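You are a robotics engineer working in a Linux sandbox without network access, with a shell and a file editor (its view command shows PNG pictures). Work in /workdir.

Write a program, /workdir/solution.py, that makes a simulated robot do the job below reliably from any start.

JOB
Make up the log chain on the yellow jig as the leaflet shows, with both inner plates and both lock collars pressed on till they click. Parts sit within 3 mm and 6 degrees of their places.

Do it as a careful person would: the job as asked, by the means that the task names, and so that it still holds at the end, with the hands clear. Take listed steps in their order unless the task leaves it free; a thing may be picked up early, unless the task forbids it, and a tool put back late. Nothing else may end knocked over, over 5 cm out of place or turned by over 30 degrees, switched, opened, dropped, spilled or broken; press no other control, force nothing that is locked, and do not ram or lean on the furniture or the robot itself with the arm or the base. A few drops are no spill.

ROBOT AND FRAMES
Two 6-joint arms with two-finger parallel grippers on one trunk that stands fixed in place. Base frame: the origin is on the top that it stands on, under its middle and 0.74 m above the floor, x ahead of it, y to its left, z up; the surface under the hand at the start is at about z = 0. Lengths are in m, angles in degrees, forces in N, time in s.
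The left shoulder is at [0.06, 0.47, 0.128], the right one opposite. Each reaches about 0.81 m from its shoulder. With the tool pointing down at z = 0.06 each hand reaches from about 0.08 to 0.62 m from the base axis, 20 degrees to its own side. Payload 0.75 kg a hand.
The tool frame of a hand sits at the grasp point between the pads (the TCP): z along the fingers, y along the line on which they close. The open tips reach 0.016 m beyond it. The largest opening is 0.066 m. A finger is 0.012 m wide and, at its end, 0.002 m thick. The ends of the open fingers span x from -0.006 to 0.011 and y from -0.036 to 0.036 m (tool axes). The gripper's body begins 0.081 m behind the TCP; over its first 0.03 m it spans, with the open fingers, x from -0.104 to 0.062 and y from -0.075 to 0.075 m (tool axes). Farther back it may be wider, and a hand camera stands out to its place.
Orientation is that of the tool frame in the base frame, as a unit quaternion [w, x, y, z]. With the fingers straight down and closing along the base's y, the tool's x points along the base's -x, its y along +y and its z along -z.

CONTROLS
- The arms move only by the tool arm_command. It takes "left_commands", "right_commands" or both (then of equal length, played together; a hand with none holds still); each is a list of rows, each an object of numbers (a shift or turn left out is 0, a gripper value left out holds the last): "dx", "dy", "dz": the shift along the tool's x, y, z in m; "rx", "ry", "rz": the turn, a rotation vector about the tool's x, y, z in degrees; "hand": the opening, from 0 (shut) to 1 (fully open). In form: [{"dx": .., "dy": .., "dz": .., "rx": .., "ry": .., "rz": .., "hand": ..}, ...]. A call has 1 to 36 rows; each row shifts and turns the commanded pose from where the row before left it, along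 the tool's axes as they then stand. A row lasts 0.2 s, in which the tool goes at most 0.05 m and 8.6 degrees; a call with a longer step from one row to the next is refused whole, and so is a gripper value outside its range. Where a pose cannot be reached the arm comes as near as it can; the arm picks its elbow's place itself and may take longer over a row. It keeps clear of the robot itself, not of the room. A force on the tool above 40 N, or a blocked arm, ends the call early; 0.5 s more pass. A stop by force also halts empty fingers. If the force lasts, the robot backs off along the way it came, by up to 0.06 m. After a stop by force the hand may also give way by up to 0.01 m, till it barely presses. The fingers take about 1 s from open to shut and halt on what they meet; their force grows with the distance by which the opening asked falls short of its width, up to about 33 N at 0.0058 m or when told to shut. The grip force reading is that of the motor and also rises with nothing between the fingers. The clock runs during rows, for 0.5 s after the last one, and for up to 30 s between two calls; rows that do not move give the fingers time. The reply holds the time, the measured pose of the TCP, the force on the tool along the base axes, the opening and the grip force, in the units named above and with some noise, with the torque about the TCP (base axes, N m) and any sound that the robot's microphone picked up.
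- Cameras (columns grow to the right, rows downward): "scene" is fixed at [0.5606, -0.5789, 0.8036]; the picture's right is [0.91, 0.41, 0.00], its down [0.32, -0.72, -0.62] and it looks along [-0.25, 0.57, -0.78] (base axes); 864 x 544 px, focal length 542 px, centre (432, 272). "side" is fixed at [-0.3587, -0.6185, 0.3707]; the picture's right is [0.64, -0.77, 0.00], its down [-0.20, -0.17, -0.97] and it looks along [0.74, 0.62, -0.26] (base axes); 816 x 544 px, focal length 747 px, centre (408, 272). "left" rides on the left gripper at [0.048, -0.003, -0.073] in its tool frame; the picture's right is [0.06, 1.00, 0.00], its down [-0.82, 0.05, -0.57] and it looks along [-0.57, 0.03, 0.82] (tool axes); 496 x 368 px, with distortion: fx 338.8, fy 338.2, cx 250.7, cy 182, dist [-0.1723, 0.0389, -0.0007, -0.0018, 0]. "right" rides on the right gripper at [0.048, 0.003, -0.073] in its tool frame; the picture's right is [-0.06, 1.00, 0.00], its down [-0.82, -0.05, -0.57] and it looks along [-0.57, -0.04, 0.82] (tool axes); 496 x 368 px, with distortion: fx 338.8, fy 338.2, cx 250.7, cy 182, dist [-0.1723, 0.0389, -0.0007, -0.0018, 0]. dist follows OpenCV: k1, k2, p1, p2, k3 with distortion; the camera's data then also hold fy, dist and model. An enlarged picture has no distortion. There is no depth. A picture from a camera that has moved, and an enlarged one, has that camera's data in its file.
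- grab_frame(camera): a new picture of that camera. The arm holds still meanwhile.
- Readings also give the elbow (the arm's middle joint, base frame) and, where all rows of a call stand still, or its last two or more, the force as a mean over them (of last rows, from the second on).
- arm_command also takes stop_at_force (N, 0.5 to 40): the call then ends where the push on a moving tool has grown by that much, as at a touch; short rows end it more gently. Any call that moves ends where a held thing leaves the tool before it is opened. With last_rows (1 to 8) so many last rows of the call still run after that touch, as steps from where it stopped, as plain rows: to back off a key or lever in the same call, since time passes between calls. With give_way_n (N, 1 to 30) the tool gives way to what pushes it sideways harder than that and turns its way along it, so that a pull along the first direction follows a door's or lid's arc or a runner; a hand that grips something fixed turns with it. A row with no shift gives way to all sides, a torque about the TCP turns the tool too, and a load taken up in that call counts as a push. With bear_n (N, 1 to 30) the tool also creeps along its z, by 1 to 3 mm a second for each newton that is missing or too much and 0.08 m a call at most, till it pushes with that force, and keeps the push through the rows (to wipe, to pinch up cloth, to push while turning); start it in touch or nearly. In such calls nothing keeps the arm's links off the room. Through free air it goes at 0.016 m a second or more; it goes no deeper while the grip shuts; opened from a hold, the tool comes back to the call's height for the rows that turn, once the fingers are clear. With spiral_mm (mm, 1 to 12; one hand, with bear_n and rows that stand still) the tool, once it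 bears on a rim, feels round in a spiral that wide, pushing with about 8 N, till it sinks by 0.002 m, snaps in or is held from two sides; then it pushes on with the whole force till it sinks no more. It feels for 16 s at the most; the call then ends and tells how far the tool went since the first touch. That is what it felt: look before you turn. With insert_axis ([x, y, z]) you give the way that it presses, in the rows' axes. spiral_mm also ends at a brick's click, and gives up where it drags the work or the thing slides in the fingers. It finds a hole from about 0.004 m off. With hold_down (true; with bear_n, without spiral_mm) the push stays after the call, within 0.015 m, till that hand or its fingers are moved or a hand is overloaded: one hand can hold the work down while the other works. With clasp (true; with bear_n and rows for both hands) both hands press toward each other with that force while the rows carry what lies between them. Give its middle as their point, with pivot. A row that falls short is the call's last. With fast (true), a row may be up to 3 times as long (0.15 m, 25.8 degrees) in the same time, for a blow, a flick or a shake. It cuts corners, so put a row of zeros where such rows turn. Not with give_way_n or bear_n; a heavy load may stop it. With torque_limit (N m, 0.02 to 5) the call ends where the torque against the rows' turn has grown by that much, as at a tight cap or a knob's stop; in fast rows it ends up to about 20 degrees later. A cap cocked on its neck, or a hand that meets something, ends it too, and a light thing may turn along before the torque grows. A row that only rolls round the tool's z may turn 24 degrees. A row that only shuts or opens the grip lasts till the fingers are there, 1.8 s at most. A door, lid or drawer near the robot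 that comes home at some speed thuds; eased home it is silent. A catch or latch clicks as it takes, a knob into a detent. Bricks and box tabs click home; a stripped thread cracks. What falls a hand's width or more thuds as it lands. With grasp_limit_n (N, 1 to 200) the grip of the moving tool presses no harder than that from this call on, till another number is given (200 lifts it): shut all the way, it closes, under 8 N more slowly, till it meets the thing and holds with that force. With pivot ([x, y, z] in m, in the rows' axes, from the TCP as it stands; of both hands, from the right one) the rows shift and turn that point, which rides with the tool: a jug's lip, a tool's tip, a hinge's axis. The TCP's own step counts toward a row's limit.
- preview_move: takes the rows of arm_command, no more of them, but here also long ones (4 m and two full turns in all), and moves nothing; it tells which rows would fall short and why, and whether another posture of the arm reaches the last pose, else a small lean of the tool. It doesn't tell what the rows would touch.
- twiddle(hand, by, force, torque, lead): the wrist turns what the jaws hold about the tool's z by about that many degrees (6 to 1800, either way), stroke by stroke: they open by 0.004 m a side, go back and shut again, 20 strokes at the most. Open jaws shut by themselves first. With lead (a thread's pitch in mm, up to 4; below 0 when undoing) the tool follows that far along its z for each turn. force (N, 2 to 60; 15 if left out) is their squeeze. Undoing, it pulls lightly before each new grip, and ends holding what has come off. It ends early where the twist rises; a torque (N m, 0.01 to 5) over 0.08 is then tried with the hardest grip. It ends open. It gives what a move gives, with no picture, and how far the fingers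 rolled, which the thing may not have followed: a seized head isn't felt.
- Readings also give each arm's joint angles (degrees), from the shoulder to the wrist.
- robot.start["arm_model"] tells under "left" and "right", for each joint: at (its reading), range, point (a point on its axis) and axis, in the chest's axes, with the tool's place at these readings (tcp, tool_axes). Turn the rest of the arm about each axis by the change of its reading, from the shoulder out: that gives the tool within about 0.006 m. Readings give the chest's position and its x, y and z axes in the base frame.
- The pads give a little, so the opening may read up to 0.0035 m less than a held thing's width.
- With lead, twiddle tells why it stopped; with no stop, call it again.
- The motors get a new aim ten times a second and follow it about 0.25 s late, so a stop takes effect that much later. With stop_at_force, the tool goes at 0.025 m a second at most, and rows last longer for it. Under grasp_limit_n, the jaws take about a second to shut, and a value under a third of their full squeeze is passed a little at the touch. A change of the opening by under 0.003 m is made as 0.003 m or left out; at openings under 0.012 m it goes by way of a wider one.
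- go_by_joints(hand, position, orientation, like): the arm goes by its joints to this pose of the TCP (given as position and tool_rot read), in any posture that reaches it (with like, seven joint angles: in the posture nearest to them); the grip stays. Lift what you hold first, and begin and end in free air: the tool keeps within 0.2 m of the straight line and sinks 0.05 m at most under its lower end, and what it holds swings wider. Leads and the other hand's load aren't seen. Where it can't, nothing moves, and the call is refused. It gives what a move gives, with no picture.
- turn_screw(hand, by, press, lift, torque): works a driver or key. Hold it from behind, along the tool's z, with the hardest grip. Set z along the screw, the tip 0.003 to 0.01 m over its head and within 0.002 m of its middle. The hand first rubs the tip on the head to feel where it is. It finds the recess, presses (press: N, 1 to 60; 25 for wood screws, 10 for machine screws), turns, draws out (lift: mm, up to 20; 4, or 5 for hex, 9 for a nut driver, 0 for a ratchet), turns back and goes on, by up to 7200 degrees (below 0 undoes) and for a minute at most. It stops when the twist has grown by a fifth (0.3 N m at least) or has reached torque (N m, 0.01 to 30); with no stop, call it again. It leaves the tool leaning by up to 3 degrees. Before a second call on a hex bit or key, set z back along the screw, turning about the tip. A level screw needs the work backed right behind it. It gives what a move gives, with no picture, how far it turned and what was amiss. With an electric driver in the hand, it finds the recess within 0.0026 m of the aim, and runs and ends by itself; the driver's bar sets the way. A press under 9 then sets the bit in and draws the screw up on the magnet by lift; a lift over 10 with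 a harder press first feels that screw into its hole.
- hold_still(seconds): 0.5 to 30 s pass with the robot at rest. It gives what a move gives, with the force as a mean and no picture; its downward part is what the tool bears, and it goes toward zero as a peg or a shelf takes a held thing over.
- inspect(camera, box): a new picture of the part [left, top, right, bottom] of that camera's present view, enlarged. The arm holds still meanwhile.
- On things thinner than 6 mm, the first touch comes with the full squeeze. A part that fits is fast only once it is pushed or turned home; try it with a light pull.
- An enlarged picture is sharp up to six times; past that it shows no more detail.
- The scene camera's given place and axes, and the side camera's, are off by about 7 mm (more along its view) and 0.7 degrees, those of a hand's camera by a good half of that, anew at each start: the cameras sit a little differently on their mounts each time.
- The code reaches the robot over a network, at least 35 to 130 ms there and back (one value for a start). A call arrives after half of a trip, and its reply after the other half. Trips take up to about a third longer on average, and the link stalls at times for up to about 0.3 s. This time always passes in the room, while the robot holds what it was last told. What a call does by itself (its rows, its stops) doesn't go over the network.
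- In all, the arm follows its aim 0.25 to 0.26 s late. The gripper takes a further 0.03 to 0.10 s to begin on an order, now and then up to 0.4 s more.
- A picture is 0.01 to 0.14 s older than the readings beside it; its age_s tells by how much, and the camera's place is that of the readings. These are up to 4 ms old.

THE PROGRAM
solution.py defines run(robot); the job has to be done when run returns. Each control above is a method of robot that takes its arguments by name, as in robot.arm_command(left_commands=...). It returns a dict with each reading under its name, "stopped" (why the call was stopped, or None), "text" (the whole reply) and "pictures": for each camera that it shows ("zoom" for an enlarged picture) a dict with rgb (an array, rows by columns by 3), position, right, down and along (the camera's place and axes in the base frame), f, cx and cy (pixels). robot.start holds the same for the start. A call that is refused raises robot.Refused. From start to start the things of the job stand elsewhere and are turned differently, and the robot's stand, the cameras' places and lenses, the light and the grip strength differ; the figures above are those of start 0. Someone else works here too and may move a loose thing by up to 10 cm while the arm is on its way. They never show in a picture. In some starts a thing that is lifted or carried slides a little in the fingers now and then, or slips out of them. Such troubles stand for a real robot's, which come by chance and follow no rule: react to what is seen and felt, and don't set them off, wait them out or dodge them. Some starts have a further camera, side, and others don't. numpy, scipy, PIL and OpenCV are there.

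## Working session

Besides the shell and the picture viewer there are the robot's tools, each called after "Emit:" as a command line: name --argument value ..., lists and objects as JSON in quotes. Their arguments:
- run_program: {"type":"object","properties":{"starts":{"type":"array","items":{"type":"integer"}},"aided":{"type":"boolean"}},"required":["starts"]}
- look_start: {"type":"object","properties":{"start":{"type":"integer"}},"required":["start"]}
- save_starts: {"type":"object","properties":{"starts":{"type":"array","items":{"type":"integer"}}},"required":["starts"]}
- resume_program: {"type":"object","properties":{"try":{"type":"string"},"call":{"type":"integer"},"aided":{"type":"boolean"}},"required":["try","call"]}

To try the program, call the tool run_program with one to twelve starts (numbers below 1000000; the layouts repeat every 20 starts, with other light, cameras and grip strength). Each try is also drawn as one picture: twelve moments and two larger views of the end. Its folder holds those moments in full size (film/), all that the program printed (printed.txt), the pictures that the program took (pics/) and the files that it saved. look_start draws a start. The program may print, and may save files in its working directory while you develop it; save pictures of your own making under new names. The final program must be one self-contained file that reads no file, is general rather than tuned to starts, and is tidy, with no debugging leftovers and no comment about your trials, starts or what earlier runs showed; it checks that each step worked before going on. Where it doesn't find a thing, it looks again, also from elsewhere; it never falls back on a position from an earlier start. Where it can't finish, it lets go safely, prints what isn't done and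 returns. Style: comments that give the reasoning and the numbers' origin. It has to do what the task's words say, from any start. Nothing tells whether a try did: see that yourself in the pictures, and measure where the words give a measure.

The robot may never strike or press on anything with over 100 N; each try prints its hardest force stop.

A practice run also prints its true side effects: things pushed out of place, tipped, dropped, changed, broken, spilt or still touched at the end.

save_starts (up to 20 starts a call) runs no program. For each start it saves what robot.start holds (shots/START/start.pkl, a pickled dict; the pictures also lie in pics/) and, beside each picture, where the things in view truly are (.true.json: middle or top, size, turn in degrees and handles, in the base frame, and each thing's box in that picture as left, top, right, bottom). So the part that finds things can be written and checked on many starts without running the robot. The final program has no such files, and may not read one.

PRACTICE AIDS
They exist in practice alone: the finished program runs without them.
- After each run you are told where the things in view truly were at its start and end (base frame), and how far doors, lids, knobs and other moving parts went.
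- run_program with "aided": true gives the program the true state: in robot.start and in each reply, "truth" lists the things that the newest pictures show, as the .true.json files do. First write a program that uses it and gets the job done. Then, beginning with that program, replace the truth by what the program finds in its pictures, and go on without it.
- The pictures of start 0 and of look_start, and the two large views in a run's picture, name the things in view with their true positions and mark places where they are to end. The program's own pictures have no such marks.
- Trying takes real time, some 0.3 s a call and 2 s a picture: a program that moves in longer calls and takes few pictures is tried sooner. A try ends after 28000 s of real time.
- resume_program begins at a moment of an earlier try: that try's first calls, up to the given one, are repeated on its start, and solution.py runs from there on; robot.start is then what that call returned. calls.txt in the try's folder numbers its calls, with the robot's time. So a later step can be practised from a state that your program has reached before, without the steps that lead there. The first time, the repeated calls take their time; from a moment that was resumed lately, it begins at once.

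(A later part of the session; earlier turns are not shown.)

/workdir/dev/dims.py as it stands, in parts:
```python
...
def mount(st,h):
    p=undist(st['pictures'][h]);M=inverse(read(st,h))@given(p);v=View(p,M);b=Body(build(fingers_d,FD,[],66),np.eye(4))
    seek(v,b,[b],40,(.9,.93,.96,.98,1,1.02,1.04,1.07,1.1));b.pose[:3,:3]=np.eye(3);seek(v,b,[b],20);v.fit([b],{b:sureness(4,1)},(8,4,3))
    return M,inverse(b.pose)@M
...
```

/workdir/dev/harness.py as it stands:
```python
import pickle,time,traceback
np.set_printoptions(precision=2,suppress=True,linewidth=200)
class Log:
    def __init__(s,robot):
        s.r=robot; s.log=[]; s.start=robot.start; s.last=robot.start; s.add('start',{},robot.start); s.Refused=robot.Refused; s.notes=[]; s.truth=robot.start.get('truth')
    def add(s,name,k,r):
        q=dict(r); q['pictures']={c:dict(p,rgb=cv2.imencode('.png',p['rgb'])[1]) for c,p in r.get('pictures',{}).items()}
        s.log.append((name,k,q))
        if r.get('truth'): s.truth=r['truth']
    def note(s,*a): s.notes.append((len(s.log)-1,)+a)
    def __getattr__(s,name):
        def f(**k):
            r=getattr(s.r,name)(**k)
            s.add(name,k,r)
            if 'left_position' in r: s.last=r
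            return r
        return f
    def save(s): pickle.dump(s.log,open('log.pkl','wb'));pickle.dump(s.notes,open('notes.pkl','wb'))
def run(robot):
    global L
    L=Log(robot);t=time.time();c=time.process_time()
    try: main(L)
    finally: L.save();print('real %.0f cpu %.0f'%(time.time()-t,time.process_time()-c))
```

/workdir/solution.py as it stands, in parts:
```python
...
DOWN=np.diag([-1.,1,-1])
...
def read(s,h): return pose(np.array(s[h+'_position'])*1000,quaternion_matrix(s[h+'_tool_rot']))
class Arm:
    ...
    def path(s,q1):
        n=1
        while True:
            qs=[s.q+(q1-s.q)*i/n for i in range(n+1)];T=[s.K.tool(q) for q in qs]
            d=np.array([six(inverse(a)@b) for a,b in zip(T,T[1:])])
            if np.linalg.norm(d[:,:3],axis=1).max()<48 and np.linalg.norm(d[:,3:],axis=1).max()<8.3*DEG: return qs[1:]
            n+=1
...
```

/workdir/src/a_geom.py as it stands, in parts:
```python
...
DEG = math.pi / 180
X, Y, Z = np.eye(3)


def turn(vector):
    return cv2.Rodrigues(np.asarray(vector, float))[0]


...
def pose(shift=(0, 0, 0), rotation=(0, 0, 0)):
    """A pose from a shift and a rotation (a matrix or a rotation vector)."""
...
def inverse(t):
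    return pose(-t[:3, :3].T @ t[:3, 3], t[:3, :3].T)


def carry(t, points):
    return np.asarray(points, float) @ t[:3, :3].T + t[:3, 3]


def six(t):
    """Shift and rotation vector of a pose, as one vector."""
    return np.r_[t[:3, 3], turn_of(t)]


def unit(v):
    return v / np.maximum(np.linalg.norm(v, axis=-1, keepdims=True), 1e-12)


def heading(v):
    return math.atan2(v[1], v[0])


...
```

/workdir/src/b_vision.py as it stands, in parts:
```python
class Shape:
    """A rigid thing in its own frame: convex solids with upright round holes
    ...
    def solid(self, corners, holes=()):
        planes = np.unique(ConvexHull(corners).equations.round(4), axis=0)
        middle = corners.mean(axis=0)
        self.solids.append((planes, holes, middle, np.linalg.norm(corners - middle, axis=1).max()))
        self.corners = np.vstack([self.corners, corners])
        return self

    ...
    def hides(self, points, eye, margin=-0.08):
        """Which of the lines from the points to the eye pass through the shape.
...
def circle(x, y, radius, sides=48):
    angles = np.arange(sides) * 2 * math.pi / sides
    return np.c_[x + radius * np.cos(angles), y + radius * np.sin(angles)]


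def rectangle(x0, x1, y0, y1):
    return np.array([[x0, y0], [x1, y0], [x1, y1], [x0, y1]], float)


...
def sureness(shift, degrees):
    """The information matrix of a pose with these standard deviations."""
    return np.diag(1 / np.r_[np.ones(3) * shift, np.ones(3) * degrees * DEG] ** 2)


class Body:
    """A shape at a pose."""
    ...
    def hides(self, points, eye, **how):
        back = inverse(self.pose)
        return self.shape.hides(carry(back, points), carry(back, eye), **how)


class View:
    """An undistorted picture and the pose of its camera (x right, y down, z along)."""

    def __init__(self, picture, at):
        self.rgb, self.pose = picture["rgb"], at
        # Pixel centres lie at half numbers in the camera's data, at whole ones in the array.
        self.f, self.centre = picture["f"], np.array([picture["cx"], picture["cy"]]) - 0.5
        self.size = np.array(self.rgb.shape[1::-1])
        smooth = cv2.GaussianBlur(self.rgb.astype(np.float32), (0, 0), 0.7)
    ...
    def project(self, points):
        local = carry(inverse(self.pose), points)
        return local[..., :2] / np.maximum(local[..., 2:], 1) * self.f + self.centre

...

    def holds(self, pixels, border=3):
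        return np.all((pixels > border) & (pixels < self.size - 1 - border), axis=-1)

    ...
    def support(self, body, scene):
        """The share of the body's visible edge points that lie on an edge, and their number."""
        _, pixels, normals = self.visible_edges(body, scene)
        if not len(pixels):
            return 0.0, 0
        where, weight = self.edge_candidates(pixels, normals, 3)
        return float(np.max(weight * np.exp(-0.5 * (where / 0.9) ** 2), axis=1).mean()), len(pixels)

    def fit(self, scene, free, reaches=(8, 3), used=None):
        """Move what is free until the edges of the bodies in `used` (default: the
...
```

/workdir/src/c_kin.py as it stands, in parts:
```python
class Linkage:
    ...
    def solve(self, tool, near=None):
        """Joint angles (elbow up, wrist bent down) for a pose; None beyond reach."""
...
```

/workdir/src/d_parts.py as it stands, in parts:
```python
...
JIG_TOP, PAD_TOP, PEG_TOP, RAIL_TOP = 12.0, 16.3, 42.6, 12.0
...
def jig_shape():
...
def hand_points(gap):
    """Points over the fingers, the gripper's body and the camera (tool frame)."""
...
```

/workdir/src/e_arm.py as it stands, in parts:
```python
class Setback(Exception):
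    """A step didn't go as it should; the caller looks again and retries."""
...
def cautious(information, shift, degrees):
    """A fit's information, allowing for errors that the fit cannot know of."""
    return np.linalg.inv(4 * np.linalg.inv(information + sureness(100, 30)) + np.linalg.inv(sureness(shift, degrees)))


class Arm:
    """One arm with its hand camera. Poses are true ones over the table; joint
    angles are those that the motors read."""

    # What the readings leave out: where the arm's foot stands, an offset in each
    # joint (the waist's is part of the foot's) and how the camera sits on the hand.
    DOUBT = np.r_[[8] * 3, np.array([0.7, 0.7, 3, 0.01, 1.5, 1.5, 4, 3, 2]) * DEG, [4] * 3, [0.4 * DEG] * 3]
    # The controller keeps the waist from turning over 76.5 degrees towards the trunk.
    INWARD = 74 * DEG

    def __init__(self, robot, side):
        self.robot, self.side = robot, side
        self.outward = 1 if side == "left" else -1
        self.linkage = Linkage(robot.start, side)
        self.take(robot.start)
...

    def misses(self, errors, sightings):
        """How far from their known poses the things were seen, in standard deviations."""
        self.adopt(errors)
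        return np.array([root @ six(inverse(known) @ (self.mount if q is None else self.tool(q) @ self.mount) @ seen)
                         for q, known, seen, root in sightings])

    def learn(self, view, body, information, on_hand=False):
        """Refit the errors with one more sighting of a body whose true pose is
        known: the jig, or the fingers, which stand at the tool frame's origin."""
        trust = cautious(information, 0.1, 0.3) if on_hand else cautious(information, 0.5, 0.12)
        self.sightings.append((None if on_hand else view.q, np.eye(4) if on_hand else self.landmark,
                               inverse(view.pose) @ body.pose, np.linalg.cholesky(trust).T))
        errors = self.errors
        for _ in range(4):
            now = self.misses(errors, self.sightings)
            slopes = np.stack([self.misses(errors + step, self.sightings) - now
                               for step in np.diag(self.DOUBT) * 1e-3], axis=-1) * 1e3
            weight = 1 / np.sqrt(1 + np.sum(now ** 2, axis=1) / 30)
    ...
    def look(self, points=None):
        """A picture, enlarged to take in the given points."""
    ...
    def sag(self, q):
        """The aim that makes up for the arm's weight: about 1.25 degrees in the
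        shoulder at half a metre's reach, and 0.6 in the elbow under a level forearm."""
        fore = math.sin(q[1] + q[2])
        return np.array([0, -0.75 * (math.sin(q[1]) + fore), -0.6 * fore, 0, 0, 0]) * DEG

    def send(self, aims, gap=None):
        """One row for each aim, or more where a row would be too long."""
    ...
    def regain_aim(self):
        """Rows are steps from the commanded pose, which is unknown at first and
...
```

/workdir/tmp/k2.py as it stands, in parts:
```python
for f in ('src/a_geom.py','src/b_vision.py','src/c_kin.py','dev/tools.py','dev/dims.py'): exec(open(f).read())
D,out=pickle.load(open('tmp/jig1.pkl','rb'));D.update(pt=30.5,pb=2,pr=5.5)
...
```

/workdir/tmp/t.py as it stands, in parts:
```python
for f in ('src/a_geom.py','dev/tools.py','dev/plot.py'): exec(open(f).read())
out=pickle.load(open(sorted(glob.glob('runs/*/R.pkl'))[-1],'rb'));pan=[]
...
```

```bash
cd /workdir && python3 - <<'EOF'
import re
s=open('src/e_arm.py').read()
s=s.replace("DOUBT = np.r_[[8] * 3, np.array([0.7, 0.7, 3, 0.01, 1.5, 1.5, 4, 3, 2]) * DEG, [4] * 3, [0.4 * DEG] * 3]","DOUBT = np.r_[40, 40, 8, np.array([0.7, 0.7, 5, 0.01, 1.2, 1.2, 4, 3, 2]) * DEG, [4] * 3, [0.4 * DEG] * 3]")
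s=s.replace("""        return np.array([root @ six(inverse(known) @ (self.mount if q is None else self.tool(q) @ self.mount) @ seen)
                         for q, known, seen, root in sightings])

    def learn(self, view, body, information, on_hand=False):
        \"\"\"Refit the errors with one more sighting of a body whose true pose is
        known: the jig, or the fingers, which stand at the tool frame's origin.\"\"\"
        trust = cautious(information, 0.1, 0.3) if on_hand else cautious(information, 0.5, 0.12)
        self.sightings.append((None if on_hand else view.q, np.eye(4) if on_hand else self.landmark,
                               inverse(view.pose) @ body.pose, np.linalg.cholesky(trust).T))
        errors = self.errors
        for _ in range(4):
            now = self.misses(errors, self.sightings)
            slopes = np.stack([self.misses(errors + step, self.sightings) - now
""","""        return np.array([root @ six((inverse(jig.pose) @ self.tool(q) if jig else np.eye(4)) @ self.mount @ seen)
                         for q, jig, seen, root in self.sightings])

    def learn(self, view, seen_at, information, jig=None):
        \"\"\"Refit the errors with one more sighting: of the jig or, without one, of
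        the fingers, whose frame is the tool's.\"\"\"
        trust = cautious(information, 0.5, 0.12) if jig else cautious(information, 0.1, 0.3)
        self.sightings.append((view.q, jig, inverse(view.pose) @ seen_at, np.linalg.cholesky(trust).T))
        self.calibrate()

    def calibrate(self):
        errors = self.errors
        for _ in range(4):
            now = self.misses(errors)
            slopes = np.stack([self.misses(errors + step) - now
""").replace("def misses(self, errors, sightings):","def misses(self, errors):")
s+='''
    def run_through(self, tools, gap=None, lag=None):
        """Lead the tool through these poses, a row each."""
        joints = [self.linkage.solve(inverse(self.foot) @ tool, near=self.q) for tool in tools]
        if any(q is None for q in joints):
            raise Setback("a pose was out of reach")
        self.send([q - self.offsets + (self.lag if lag is None else lag) for q in joints], gap)

    def raised(self, q, height, load):
        """Joint angles that put the lowest point of hand and load so high, as
        nearly straight above where q has them as the arm can."""
        tool = self.tool(q)
        rise = height - carry(tool, load)[:, 2].min()
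        outward = unit((tool[:3, 3] - self.linkage.shoulder) * (1, 1, 0))
        for shift in sorted(range(-120, 130, 8), key=abs) if rise > 0 else ():
            above = self.joints(pose(Z * rise + outward * shift) @ tool)
            if above is not None:
                return above
        return q

    def travel(self, goal, room, load, gap=None):
        """Go to these joint angles by the lowest arch that clears everything.
        room(points) tells how far points are from the nearest obstacle."""
        lowest = [carry(self.tool(q), load)[:, 2].min() for q in (self.q, goal)]
        for height in range(int(min(lowest)), 330, 12):
            corners = [self.q, self.raised(self.q, height, load), self.raised(goal, height, load), goal]
            level = np.linspace(corners[1], corners[2], 2 + int(np.abs(corners[1] - corners[2]).max() / (3 * DEG)))
            # Under way the tool may be a centimetre and a half off its path.
            if room(np.vstack([carry(self.tool(q), load) for q in level])) > min(18, *[room(carry(self.tool(q), load)) - 1 for q in (self.q, goal)][:2]) \\
                    and (height > max(lowest) or room(np.vstack([carry(self.tool(q), load) for q in level])) > 18):
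                break
        else:
            raise Setback("there is no free way")
        self.glide(corners, gap)

    def glide(self, corners, gap=None):
        """Run along a polyline of joint angles, easing in and out and slowing at its corners."""
        aims = []
        for start, end in zip(corners, corners[1:]):
            step = six(inverse(self.linkage.tool(start)) @ self.linkage.tool(end))
            rows = max(np.linalg.norm(step[:3]) / 42, np.linalg.norm(step[3:]) / (7.6 * DEG), abs(end[5] - start[5]) / (9 * DEG))
            if rows > 0.05:
                speeds = np.r_[0.4, np.ones(math.ceil(rows - 0.5)), 0.4]
                aims += [q + self.sag(q) for q in start + np.outer(np.cumsum(speeds) / speeds.sum(), end - start)]
        self.lag = self.sag(corners[-1])
        self.send(aims + [corners[-1] + self.lag], gap)

    def stations(self, point, distance, leans=((0, 0),)):
        """Joint angles from which the camera sees a point so far away, just
        clear of the fingertips: 19 degrees from the tool's axis."""
        sight = turn(-Y * 19 * DEG) @ Z
        for (pitch, roll), yaw in itertools.product(leans, range(0, 360, 15)):
            rotation = turn(Z * yaw * DEG) @ DOWN @ turn(np.array([roll, pitch, 0]) * DEG)
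            q = self.joints(pose(point - rotation @ (self.mount[:3, 3] + sight * distance), rotation))
            if q is not None:
                yield q, math.hypot(pitch, roll)
'''
open('src/e_arm.py','w').write(s)
s=open('src/a_geom.py').read()
s=s.replace("X, Y, Z = np.eye(3)\n","X, Y, Z = np.eye(3)\nDOWN = np.diag([-1.0, 1, -1])            # the tool pointing down, its camera on the robot's side\n")
open('src/a_geom.py','w').write(s)
s=open('src/b_vision.py').read()
s=s.replace('''        return self.shape.hides(carry(back, points), carry(back, eye), **how)
''','''        return self.shape.hides(carry(back, points), carry(back, eye), **how)

    def distance(self, points, enough=40):
        """How far the nearest of the points is from the body (a little too low near its corners)."""
        local = carry(inverse(self.pose), points)
        corners = self.shape.corners
        local = local[np.all((local > corners.min(axis=0) - enough) & (local < corners.max(axis=0) + enough), axis=1)]
        if not len(local):
            return enough
        return min((local @ planes[:, :3].T + planes[:, 3]).max(axis=1).min() for planes, *_ in self.shape.solids)
''')
s=s.replace('''    def holds(self, pixels, border=3):''','''    def from_above(self, corner, size, z, step=1.0):
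        """The picture laid on a level: an array indexed [x, y] from that corner on,
        and which of it the camera sees past the fingers."""
        x, y = np.meshgrid(*[start + step * np.arange(count) for start, count in zip(corner, size)], indexing="ij")
        points = np.dstack([x, y, np.full_like(x, z)])
        pixels = self.project(points).astype(np.float32)
        free = np.ones(self.rgb.shape[:2], np.uint8)
        for blind in self.blinds:
            for corners in np.split(carry(blind.pose, blind.shape.corners), 2):
                outline = cv2.convexHull(self.project(corners).astype(np.int32))
                cv2.polylines(cv2.fillConvexPoly(free, outline, 0), [outline], True, 0, 5)
        fineness = step * self.f / abs(self.pose[2, 3] - z)
        smooth = cv2.GaussianBlur(self.rgb, (0, 0), 0.4 * fineness) if fineness > 1.3 else self.rgb
        return (cv2.remap(smooth, pixels, None, cv2.INTER_LINEAR, borderMode=cv2.BORDER_REPLICATE).astype(np.float32),
                cv2.remap(free, pixels, None, cv2.INTER_NEAREST) > 0)

    def holds(self, pixels, border=3):''')
open('src/b_vision.py','w').write(s)
EOF
cat > dev/exp6.py <<'EOF'
def yellowness(rgb):
    rgb=rgb+8
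    return np.log((rgb[...,0]+rgb[...,1])/2/rgb[...,2])
def find_jig(view,shape,near=None):
    corner=np.array([0,-350.]);step=3;best=(0,None)
    im,seen=view.from_above(corner,(200,250),JIG_TOP,step)
    y=yellowness(im);score=(np.clip((y-np.median(y[seen])-.4)/.15,-1,1)*seen).astype(np.float32)
    yaws=np.arange(-180,0,3)*DEG if near is None else heading(near[:3,0])+np.arange(-9,10,3)*DEG
    for yaw in yaws:
        k=np.zeros((101,101),np.float32);cv2.fillConvexPoly(k,((carry(pose(rotation=Z*yaw),shape.corners[:4])[:,1::-1]/step+50)*16).astype(np.int32),1,8,4)
        acc=cv2.filter2D(score,-1,k,borderType=cv2.BORDER_CONSTANT)/k.sum();at=np.unravel_index(acc.argmax(),acc.shape)
        if acc[at]>best[0]: best=(acc[at],pose([*(corner+step*np.array(at)),0],Z*yaw))
    if best[0]<.25: return None
    out=[];eye=view.pose[:3,3]
    for sc in (0,.05,-.05):
        b=Body(shape,pose((best[1][:3,3]-eye)*sc)@best[1]);info=view.fit([b],{b:sureness(20,5)},(20,12,6,3));su=view.support(b,[b]);out.append((su[0],su[1],b.pose,info))
        if su[0]>.72: break
    return max(out,key=lambda o:o[0])
def find_fingers(arm,view):
    b=view.blinds[0];bl,view.blinds=view.blinds,[];T=b.pose;out=[]
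    for d in ([(0,0,0)] if arm.sightings else itertools.product((-5,0,5),(-4,0,4),(0,))):
        b.pose=T@pose(d);info=view.fit([b],{b:sureness(4,.5)},(12,6,3));out.append((view.support(b,[b])[0],b.pose,info))
    s,b.pose,info=max(out,key=lambda o:o[0]);view.blinds=bl
    L.note('fingers',s,six(inverse(T)@b.pose))
    if s>.55: arm.learn(view,b.pose,info)
def main(L):
    arms=[Arm(L,s) for s in ('left','right')]
    pole=Body(Shape().solid(np.vstack([raised(circle(0,0,55,8),z) for z in (0,600)])),np.eye(4))
    far=Body(Shape().solid(np.vstack([raised(rectangle(430,900,-600,600),0),raised(rectangle(620,900,-600,600),270)])),np.eye(4))
    kit=Body(Shape().solid(np.vstack([raised(rectangle(100,500,-700,-300),z) for z in (0,120)])),np.eye(4))
    def room(p): return min(pole.distance(p),far.distance(p),kit.distance(p),p[:,2].min()-60)
    load=hand_points(66)
    def park(a): a.travel(a.joints(pose([300,a.outward*440,200],DOWN)),room,load)
    for a in arms: a.regain_aim();park(a)
    jig=None;JS=jig_shape();seen={}
    def visit(a,point,dist,leans,cost):
        c=[(cost(q,l),q) for q,l in a.stations(np.array(point,float),dist,leans) if room(carry(a.tool(q),load))>20]
        if not c: print('no station',a.side,point);return False
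        q=min(c,key=lambda c:c[0])[1]
        try: a.travel(q,room,load)
        except Setback as e: print('setback',e,point);a.regain_aim();return False
        L.note('lag',a.side,q,a.aim-a.q);return True
    LE=[(0,0),(15,0),(-15,0),(30,0),(-30,0),(0,15),(0,-15)]
    for a in arms:
        views=[]
        for x,y in ((150,320),(320,320),(480,320),(480,70),(310,70),(140,70)):
            if visit(a,(x,y*a.outward,0),300,LE,lambda q,l:np.abs(q-a.q).max()/DEG+abs(q[5]-q[0])/DEG*.5+l*2):
                v=a.look();views.append(v);L.note('survey',a.side,v.q)
                find_fingers(a,v)
                for t in L.truth: seen[t['name'],round(t['centre'][0]*50),round(t['centre'][1]*50)]=t
        def sight(v):
            nonlocal jig
            v.pose=a.tool(v.q)@a.mount;v.blinds[0].pose=a.tool(v.q)
            r=find_jig(v,JS,jig and jig.pose)
            if r and r[0]>.6 and r[1]>200:
                if jig is None: jig=Body(JS,pose(r[2][:3,3]*[1,1,0],Z*heading(r[2][:3,0])))
                L.note('jig',a.side,v.q,inverse(v.pose)@r[2],r[3],r[:2]);a.learn(v,r[2],r[3],jig)
            return r and (round(r[0],2),r[1])
        print([sight(v) for v in views[3:][::-1]])
        for k,(roll,lean) in enumerate(((-60,(20,0)),(-140,(0,15)),(-100,(-20,0)),(-20,(0,-15)),(40,(-15,0)),(90,(20,0)),(140,(0,-15)),(120,(0,15)))):
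            if visit(a,jig.pose[:3,3]+[0,a.outward*20,12],260,[lean,(lean[0]/2,lean[1]/2),(0,0)],lambda q,l:abs(q[5]/DEG-roll*a.outward)-l*2):
                v=a.look(carry(jig.pose,JS.corners[:8]*[1.1,1.5,1]));print(sight(v),end=' ')
        if a is arms[0]:
            f=inverse(a.foot)@jig.pose;jig.pose=pose(f[:3,3]*[1,1,0],Z*heading(f[:3,0]));a.calibrate()
        print('\n',a.side,a.errors[:3],a.errors[3:12]/DEG,a.errors[12:15],a.errors[15:]/DEG,np.linalg.norm(a.misses(a.errors),axis=1))
        L.note('errors',a.side,a.errors,jig.pose,a.given_mount)
        for t in L.start['truth']: seen[t['name'],round(t['centre'][0]*50),round(t['centre'][1]*50)]=t
        todo=[t for t in seen.values() if t['name'] in('pin link','bush link','chain roller','inner plate','brass shim','spur plate','lock collar') and t['centre'][1]*a.outward>0]
        rng=np.random.default_rng(0)
        while todo:
            todo.sort(key=lambda t:-np.linalg.norm(np.array(t['centre'])*1000-a.tool()[:3,3]));t=todo.pop();c=np.array(t['centre'])*1000
            if visit(a,c,190,LE,lambda q,l:np.abs(q-a.q).max()/DEG+l*2+rng.uniform(0,60)):
                r=max(t['size'][:2])*500+18
                v=a.look(c+np.array(list(itertools.product((-r,r),(-r,r),(0,)))));L.note('close',a.side,v.q,t,L.truth)
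        park(a)
EOF
cat src/a_geom.py src/b_vision.py src/c_kin.py src/d_parts.py src/e_arm.py dev/harness.py dev/exp6.py > solution.py; python3 -c "import solution"; python3 -c "
import pickle;print(pickle.load(open('shots/0/start.pkl','rb')).keys())"; head -c 700 shots/0/pics/000_scene.true.json
```

```text
dict_keys(['stopped', 'text', 'clock', 'left_position', 'left_tool_rot', 'left_force', 'left_wrist_torque', 'left_gripper_width', 'left_grasp_force', 'left_joint angles', 'left_elbow', 'right_position', 'right_tool_rot', 'right_force', 'right_wrist_torque', 'right_gripper_width', 'right_grasp_force', 'right_joint angles', 'right_elbow', 'chest position', 'chest axes', 'pictures', 'arm_model'])
{"time_s": 0.0, "things": [{"name": "pin link", "centre": [0.292, 0.239, 0.029], "size": [0.098, 0.032, 0.057], "yaw": 111.0, "tilt": 0, "foot_top_z": [0.0, 0.057], "box": [466, 163, 481, 211]}, {"name": "bush link", "centre": [0.221, 0.018, 0.017], "size": [0.098, 0.032, 0.035], "yaw": -17.0, "tilt": 0, "foot_top_z": [0.0, 0.035], "box": [378, 233, 419, 271]}, {"name": "chain roller", "centre": [0.255, 0.151, 0.013], "size": [0.028, 0.028, 0.026], "yaw": -65.0, "tilt": 0, "foot_top_z": [0.0, 0.026], "box": [436, 205, 448, 221]}, {"name": "chain roller", "centre": [0.249, -0.104, 0.013], "size": [0.028, 0.028, 0.026], "yaw": 117.0, "tilt": 0, "foot_top_z": [0.0, 0.026], "box": [373, 293, 389
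```

```bash
cd /workdir && ls -la . src dev runs && wc -l src/*.py dev/*.py && cat src/a_geom.py src/b_vision.py
```

```text
.:
total 76
drwxr-xr-x  9 agent agent  4096 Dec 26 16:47 .
drwxr-xr-x 22 root  root   4096 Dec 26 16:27 ..
drwxr-xr-x  2 agent agent  4096 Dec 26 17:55 dev
drwxr-xr-x  2 agent agent  4096 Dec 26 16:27 pics
drwxr-xr-x 13 agent agent  4096 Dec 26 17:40 runs
drwxr-xr-x 22 agent agent  4096 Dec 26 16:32 shots
-rw-r--r--  1 agent agent 40203 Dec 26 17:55 solution.py
drwxr-xr-x  2 agent agent  4096 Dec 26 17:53 src
drwxr-xr-x  3 agent agent  4096 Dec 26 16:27 start0
drwxr-xr-x  2 agent agent  4096 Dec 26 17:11 tmp

dev:
total 64
drwxr-xr-x 2 agent agent 4096 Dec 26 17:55 .
drwxr-xr-x 9 agent agent 4096 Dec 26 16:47 ..
-rw-r--r-- 1 agent agent 6702 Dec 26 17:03 dims.py
-rw-r--r-- 1 agent agent 1977 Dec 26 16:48 exp2.py
-rw-r--r-- 1 agent agent  940 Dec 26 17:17 exp3.py
-rw-r--r-- 1 agent agent 2671 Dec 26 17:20 exp4.py
-rw-r--r-- 1 agent agent 1686 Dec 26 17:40 exp5.py
-rw-r--r-- 1 agent agent 5144 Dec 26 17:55 exp6.py
-rw-r--r-- 1 agent agent 4373 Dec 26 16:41 exp_head.py
-rw-r--r-- 1 agent agent 1065 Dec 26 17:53 harness.py
-rw-r--r-- 1 agent agent 1594 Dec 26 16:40 kin0.py
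-rw-r--r-- 1 agent agent 1326 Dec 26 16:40 plot.py
-rw-r--r-- 1 agent agent 1590 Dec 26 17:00 tools.py

runs:
total 52
drwxr-xr-x 13 agent agent 4096 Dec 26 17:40 .
drwxr-xr-x  9 agent agent 4096 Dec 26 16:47 ..
drwxr-xr-x  4 agent agent 4096 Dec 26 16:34 002_start8
drwxr-xr-x  4 agent agent 4096 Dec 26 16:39 003_start8
drwxr-xr-x  4 agent agent 4096 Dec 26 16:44 004_start8
drwxr-xr-x  4 agent agent 4096 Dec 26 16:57 005_start1
drwxr-xr-x  4 agent agent 4096 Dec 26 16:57 005_start7
drwxr-xr-x  4 agent agent 4096 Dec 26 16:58 005_start8
drwxr-xr-x  4 agent agent 4096 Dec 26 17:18 006_start7
drwxr-xr-x  4 agent agent 4096 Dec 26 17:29 007_start7
drwxr-xr-x  4 agent agent 4096 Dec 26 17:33 008_start7
drwxr-xr-x  4 agent agent 4096 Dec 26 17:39 009_start7
drwxr-xr-x  4 agent agent 4096 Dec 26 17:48 010_start8

src:
total 48
drwxr-xr-x 2 agent agent  4096 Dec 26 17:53 .
drwxr-xr-x 9 agent agent  4096 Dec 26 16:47 ..
-rw-r--r-- 1 agent agent  1977 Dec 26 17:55 a_geom.py
-rw-r--r-- 1 agent agent 14681 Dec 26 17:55 b_vision.py
-rw-r--r-- 1 agent agent  3424 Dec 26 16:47 c_kin.py
-rw-r--r-- 1 agent agent  2273 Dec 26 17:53 d_parts.py
-rw-r--r-- 1 agent agent 11639 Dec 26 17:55 e_arm.py
   73 src/a_geom.py
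  279 src/b_vision.py
   66 src/c_kin.py
   50 src/d_parts.py
  218 src/e_arm.py
  105 dev/dims.py
   47 dev/exp2.py
   19 dev/exp3.py
   47 dev/exp4.py
   24 dev/exp5.py
   75 dev/exp6.py
   96 dev/exp_head.py
   23 dev/harness.py
   35 dev/kin0.py
   22 dev/plot.py
   28 dev/tools.py
 1207 total
import itertools
import math

import cv2
import numpy as np
from scipy import ndimage
from scipy.optimize import least_squares
from scipy.spatial import ConvexHull

# Lengths are in mm and angles in radians throughout; the robot's metres and
# degrees are converted where they come in and go out. A pose is a 4x4 matrix.
DEG = math.pi / 180
X, Y, Z = np.eye(3)
DOWN = np.diag([-1.0, 1, -1])            # the tool pointing down, its camera on the robot's side


def turn(vector):
    return cv2.Rodrigues(np.asarray(vector, float))[0]


def turn_of(matrix):
    """The rotation vector of a matrix (Rodrigues rounds tiny turns to zero)."""
    sine = np.array([matrix[2, 1] - matrix[1, 2], matrix[0, 2] - matrix[2, 0],
                     matrix[1, 0] - matrix[0, 1]]) / 2
    if np.linalg.norm(sine) < 1e-3 and np.trace(matrix[:3, :3]) > 0:
        return sine
    return cv2.Rodrigues(np.ascontiguousarray(matrix[:3, :3]))[0].ravel()


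def pose(shift=(0, 0, 0), rotation=(0, 0, 0)):
    """A pose from a shift and a rotation (a matrix or a rotation vector)."""
    result = np.eye(4)
    rotation = np.asarray(rotation, float)
    result[:3, :3] = rotation if rotation.ndim == 2 else turn(rotation)
    result[:3, 3] = shift
    return result


def inverse(t):
    return pose(-t[:3, :3].T @ t[:3, 3], t[:3, :3].T)


def carry(t, points):
    return np.asarray(points, float) @ t[:3, :3].T + t[:3, 3]


def six(t):
    """Shift and rotation vector of a pose, as one vector."""
    return np.r_[t[:3, 3], turn_of(t)]


def unit(v):
    return v / np.maximum(np.linalg.norm(v, axis=-1, keepdims=True), 1e-12)


def heading(v):
    return math.atan2(v[1], v[0])


def wrapped(angle, period=2 * math.pi):
    return (angle + period / 2) % period - period / 2


def nearest_rotation(matrix):
    u, _, v = np.linalg.svd(matrix)
    return u @ v


def quaternion_matrix(q):
    w, v = q[0], np.asarray(q[1:], float)
    return turn(unit(v) * 2 * math.atan2(np.linalg.norm(v), w))


class Shape:
    """A rigid thing in its own frame: convex solids with upright round holes
    (to tell what hides what) and the edges that a picture shows of it."""

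    def __init__(self):
        self.solids, self.tubes = [], []
        self.points, self.tangents = np.empty((0, 3)), np.empty((0, 3))
        self.corners = np.empty((0, 3))

    def solid(self, corners, holes=()):
        planes = np.unique(ConvexHull(corners).equations.round(4), axis=0)
        middle = corners.mean(axis=0)
        self.solids.append((planes, holes, middle, np.linalg.norm(corners - middle, axis=1).max()))
        self.corners = np.vstack([self.corners, corners])
        return self

    def edge(self, line):
        """Sample a polyline about every mm; short ones more densely."""
        line = np.asarray(line, float)
        steps = np.diff(line, axis=0)
        run = np.r_[0, np.cumsum(np.linalg.norm(steps, axis=1))]
        count = max(round(run[-1]), min(48, round(3 * run[-1])))
        at = (np.arange(count) + 0.5) / count * run[-1]
        i = np.searchsorted(run, at) - 1
        self.points = np.vstack([self.points, line[i] + unit(steps[i]) * (at - run[i])[:, None]])
        self.tangents = np.vstack([self.tangents, unit(steps[i])])
        return self

    def loop(self, outline, z):
        return self.edge(raised(np.vstack([outline, outline[:1]]), z))

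    def slab(self, outline, bottom, top, holes=()):
        self.solid(np.vstack([raised(outline, bottom), raised(outline, top)]), holes)
        for z in (bottom, top):
            self.loop(outline, z)
            for x, y, radius in holes:
                self.loop(circle(x, y, radius), z)
        return self

    def turned(self, x, radius, bottom, top, bevel, foot_bevel=0, bore=0, bore_bevel=0):
        """A pin or ring round the upright line through (x, 0)."""
        rims = [(radius, bottom + foot_bevel), (radius, top - bevel), (radius - bevel, top)]
        self.solid(np.vstack([raised(circle(x, 0, r, 20), z) for r, z in rims]), [(x, 0, bore)] if bore else ())
        if bore:
            rims += [(bore + bore_bevel, top), (bore, top - bore_bevel), (bore, bottom + bore_bevel)]
        for r, z in rims:
            self.loop(circle(x, 0, r), z)
        self.tubes.append((x, radius, bottom + foot_bevel, top - bevel))
        return self

    def edges_from(self, eye):
        """Edge points and tangents, with the flanks of round pieces as seen from the eye."""
        points, tangents = [self.points], [self.tangents]
        for x, radius, bottom, top in self.tubes:
            away = eye[:2] - (x, 0)
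            spread = math.acos(min(1, radius / max(np.linalg.norm(away), 1e-6)))
            heights = np.linspace(bottom, top, 26)[1:-1] if top - bottom > 5 else np.empty(0)
            for angle in (heading(away) - spread, heading(away) + spread):
                points.append(np.outer(heights, Z) + (x + radius * math.cos(angle), radius * math.sin(angle), 0))
                tangents.append(np.tile(Z, (len(heights), 1)))
        return np.vstack(points), np.vstack(tangents)

    def hides(self, points, eye, margin=-0.08):
        """Which of the lines from the points to the eye pass through the shape.
        The solids are taken a hair smaller, so that none hides its own edges."""
        hidden = np.zeros(len(points), bool)
        rays = eye - points
        for planes, holes, middle, radius in self.solids:
            share = np.clip(np.sum((middle - points) * rays, axis=1) / np.sum(rays * rays, axis=1), 0, 1)
            near = np.flatnonzero(~hidden & (np.linalg.norm(points + share[:, None] * rays - middle, axis=1)
                                             < radius + max(margin, 0)))
            if not len(near):
                continue
            height = points[near] @ planes[:, :3].T + planes[:, 3] - margin
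            slope = rays[near] @ planes[:, :3].T
            slope[np.abs(slope) < 1e-9] = 1e-9
            crossing = -height / slope
            enter = np.maximum(np.where(slope < 0, crossing, 0).max(axis=1), 0)
            leave = np.minimum(np.where(slope > 0, crossing, 1).min(axis=1), 1)
            hit = enter < leave
            for x, y, bore in holes:
                ends = [np.linalg.norm(points[near, :2] + t[:, None] * rays[near, :2] - (x, y), axis=1)
                        for t in (enter, leave)]
                hit &= np.maximum(*ends) > bore - margin
            hidden[near[hit]] = True
        return hidden


def circle(x, y, radius, sides=48):
    angles = np.arange(sides) * 2 * math.pi / sides
    return np.c_[x + radius * np.cos(angles), y + radius * np.sin(angles)]


def rectangle(x0, x1, y0, y1):
    return np.array([[x0, y0], [x1, y0], [x1, y1], [x0, y1]], float)


def stadium(half_pitch, radius, sides=10):
    angles = np.linspace(-math.pi / 2, math.pi / 2, sides + 1)
    end = np.c_[half_pitch + radius * np.cos(angles), radius * np.sin(angles)]
    return np.vstack([end, -end])


def raised(outline, z):
    return np.c_[outline, np.full(len(outline), float(z))]


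def sureness(shift, degrees):
    """The information matrix of a pose with these standard deviations."""
    return np.diag(1 / np.r_[np.ones(3) * shift, np.ones(3) * degrees * DEG] ** 2)


class Body:
    """A shape at a pose."""

    def __init__(self, shape, at):
        self.shape, self.pose = shape, at

    def hides(self, points, eye, **how):
        back = inverse(self.pose)
        return self.shape.hides(carry(back, points), carry(back, eye), **how)

    def distance(self, points, enough=40):
        """How far the nearest of the points is from the body (a little too low near its corners)."""
        local = carry(inverse(self.pose), points)
        corners = self.shape.corners
        local = local[np.all((local > corners.min(axis=0) - enough) & (local < corners.max(axis=0) + enough), axis=1)]
        if not len(local):
            return enough
        return min((local @ planes[:, :3].T + planes[:, 3]).max(axis=1).min() for planes, *_ in self.shape.solids)


class View:
    """An undistorted picture and the pose of its camera (x right, y down, z along)."""

    def __init__(self, picture, at):
        self.rgb, self.pose = picture["rgb"], at
        # Pixel centres lie at half numbers in the camera's data, at whole ones in the array.
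        self.f, self.centre = picture["f"], np.array([picture["cx"], picture["cy"]]) - 0.5
        self.size = np.array(self.rgb.shape[1::-1])
        smooth = cv2.GaussianBlur(self.rgb.astype(np.float32), (0, 0), 0.7)
        self.gx = cv2.Sobel(smooth, cv2.CV_32F, 1, 0, scale=1 / 8)
        self.gy = cv2.Sobel(smooth, cv2.CV_32F, 0, 1, scale=1 / 8)
        # Most of a picture is flat, so the median gradient measures its grain.
        self.grain = max(float(np.median(np.linalg.norm(self.gx[::3, ::3], axis=2))), 0.5)
        self.blinds = []                     # bodies that only hide: the fingers

    def project(self, points):
        local = carry(inverse(self.pose), points)
        return local[..., :2] / np.maximum(local[..., 2:], 1) * self.f + self.centre

    def rays(self, pixels):
        flat = (np.asarray(pixels, float) - self.centre) / self.f
        return np.concatenate([flat, np.ones_like(flat[..., :1])], axis=-1) @ self.pose[:3, :3].T

    def on_level(self, pixels, z):
        rays = self.rays(pixels)
        return self.pose[:3, 3] + rays * ((z - self.pose[2, 3]) / rays[..., 2:])

    def from_above(self, corner, size, z, step=1.0):
        """The picture laid on a level: an array indexed [x, y] from that corner on,
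        and which of it the camera sees past the fingers."""
        x, y = np.meshgrid(*[start + step * np.arange(count) for start, count in zip(corner, size)], indexing="ij")
        points = np.dstack([x, y, np.full_like(x, z)])
        pixels = self.project(points).astype(np.float32)
        free = np.ones(self.rgb.shape[:2], np.uint8)
        for blind in self.blinds:
            for corners in np.split(carry(blind.pose, blind.shape.corners), 2):
                outline = cv2.convexHull(self.project(corners).astype(np.int32))
                cv2.polylines(cv2.fillConvexPoly(free, outline, 0), [outline], True, 0, 5)
        fineness = step * self.f / abs(self.pose[2, 3] - z)
        smooth = cv2.GaussianBlur(self.rgb, (0, 0), 0.4 * fineness) if fineness > 1.3 else self.rgb
        return (cv2.remap(smooth, pixels, None, cv2.INTER_LINEAR, borderMode=cv2.BORDER_REPLICATE).astype(np.float32),
                cv2.remap(free, pixels, None, cv2.INTER_NEAREST) > 0)

    def holds(self, pixels, border=3):
        return np.all((pixels > border) & (pixels < self.size - 1 - border), axis=-1)

    def visible_edges(self, body, scene, spacing=5):
        """Points of the body's edges that the camera can see, about so many pixels
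        apart: in the body's frame, in the picture, and their normals there."""
        eye = self.pose[:3, 3]
        own_eye = carry(inverse(body.pose), eye)
        points, tangents = body.shape.edges_from(own_eye)
        every = max(1, round(spacing * np.linalg.norm(own_eye) / self.f))
        points, tangents = points[::every], tangents[::every]
        world = carry(body.pose, points)
        pixels = self.project(world)
        seen = np.flatnonzero(self.holds(pixels))
        for other in [body] + [b for b in scene if b is not body]:
            seen = seen[~other.hides(world[seen], eye)]
        for blind in self.blinds:
            seen = seen[~blind.hides(world[seen], eye, margin=0.6)]
        along = unit(self.project(carry(body.pose, points[seen] + 0.1 * tangents[seen])) - pixels[seen])
        return points[seen], pixels[seen], along[:, ::-1] * (1, -1)

    def contrast(self, pixels, normals, reach):
        """How steeply the colour changes across an edge, in units of the grain,
        at each half pixel along its normal."""
        offsets = np.arange(-2 * reach, 2 * reach + 1) / 2
        along = normals[:, ::-1] * (-1, 1)
        line = pixels[:, None] + offsets[:, None] * normals[:, None]
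        gx = gy = 0
        for shift in (-2, 0, 2):
            where = (line + shift * along[:, None]).astype(np.float32)
            gx = gx + cv2.remap(self.gx, where, None, cv2.INTER_CUBIC) / 3
            gy = gy + cv2.remap(self.gy, where, None, cv2.INTER_CUBIC) / 3
        across, lengthwise = (np.linalg.norm(gx * d[:, None, :1] + gy * d[:, None, 1:], axis=2)
                              for d in (normals, along))
        return offsets, across / self.grain, lengthwise / self.grain

    def edge_candidates(self, pixels, normals, reach):
        """For each point the four likeliest edges along its normal: offset and weight."""
        offsets, across, lengthwise = self.contrast(pixels, normals, reach)
        before, peak, after = across[:, :-2], across[:, 1:-1], across[:, 2:]
        found = (peak > before) & (peak >= after)
        where = offsets[1:-1] + 0.25 * (after - before) / np.maximum(2 * peak - before - after, 1e-6) * found
        # An edge counts half at 2.5 grains, and less if it runs across the model's.
        strength = np.maximum(peak - 1.5 * lengthwise[:, 1:-1], 0) * found
        weight = strength ** 3 / (strength ** 3 + 2.5 ** 3)
        best = np.argsort(-weight * np.exp(-(where / reach) ** 2), axis=1)[:, :4]
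        return np.take_along_axis(where, best, 1), np.take_along_axis(weight, best, 1)

    def support(self, body, scene):
        """The share of the body's visible edge points that lie on an edge, and their number."""
        _, pixels, normals = self.visible_edges(body, scene)
        if not len(pixels):
            return 0.0, 0
        where, weight = self.edge_candidates(pixels, normals, 3)
        return float(np.max(weight * np.exp(-0.5 * (where / 0.9) ** 2), axis=1).mean()), len(pixels)

    def fit(self, scene, free, reaches=(8, 3), used=None):
        """Move what is free until the edges of the bodies in `used` (default: the
        scene) lie on the picture's. `free` maps a body, or this view for its camera,
        to the information matrix of its present pose. Returns the information
        that the picture alone gave, six rows for each of `free` in turn."""
        start = {thing: thing.pose.copy() for thing in free}
        columns = {thing: slice(6 * i, 6 * i + 6) for i, thing in enumerate(free)}
        prior = np.zeros((6 * len(free),) * 2)
        for thing, information in free.items():
            prior[columns[thing], columns[thing]] = information
        gained = np.zeros_like(prior)
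        for reach in reaches:
            slopes, wheres, weights = [], [], []
            for body in scene if used is None else used:
                if body not in free and self not in free:
                    continue
                points, pixels, normals = self.visible_edges(body, scene)
                if not len(points):
                    continue
                to_camera = inverse(self.pose) @ body.pose
                local = carry(to_camera, points)
                pull = np.c_[normals, -np.sum(normals * local[:, :2], axis=1) / local[:, 2]] * self.f / local[:, 2:]
                slope = np.zeros((len(points), len(prior)))
                if self in free:
                    slope[:, columns[self]] = -np.c_[pull, np.cross(local, pull)]
                if body in free:
                    own = pull @ to_camera[:3, :3]
                    slope[:, columns[body]] = np.c_[own, np.cross(points, own)]
                where, weight = self.edge_candidates(pixels, normals, reach)
                slopes.append(slope), wheres.append(where), weights.append(weight)
            if not slopes:
                break
            slope, where, weight = np.vstack(slopes), np.vstack(wheres), np.vstack(weights)
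            drift = np.concatenate([six(inverse(start[thing]) @ thing.pose) for thing in free])
            step = np.zeros(len(prior))
            # Each point is shared out among its candidates, ever more narrowly.
            for width in np.geomspace(reach / 2, max(0.6, reach / 8), 12):
                share = weight * np.exp(-0.5 * ((where - (slope @ step)[:, None]) / width) ** 2)
                share /= share.sum(axis=1, keepdims=True) + 0.25
                # Neighbouring points err together, so each counts as good to twice the width.
                share /= (2 * width) ** 2
                gained = slope.T @ (slope * share.sum(axis=1)[:, None])
                step = np.linalg.solve(gained + prior, slope.T @ np.sum(share * where, axis=1) - prior @ drift)
            for thing in free:
                thing.pose = thing.pose @ pose(step[columns[thing]][:3], step[columns[thing]][3:])
        return gained
```

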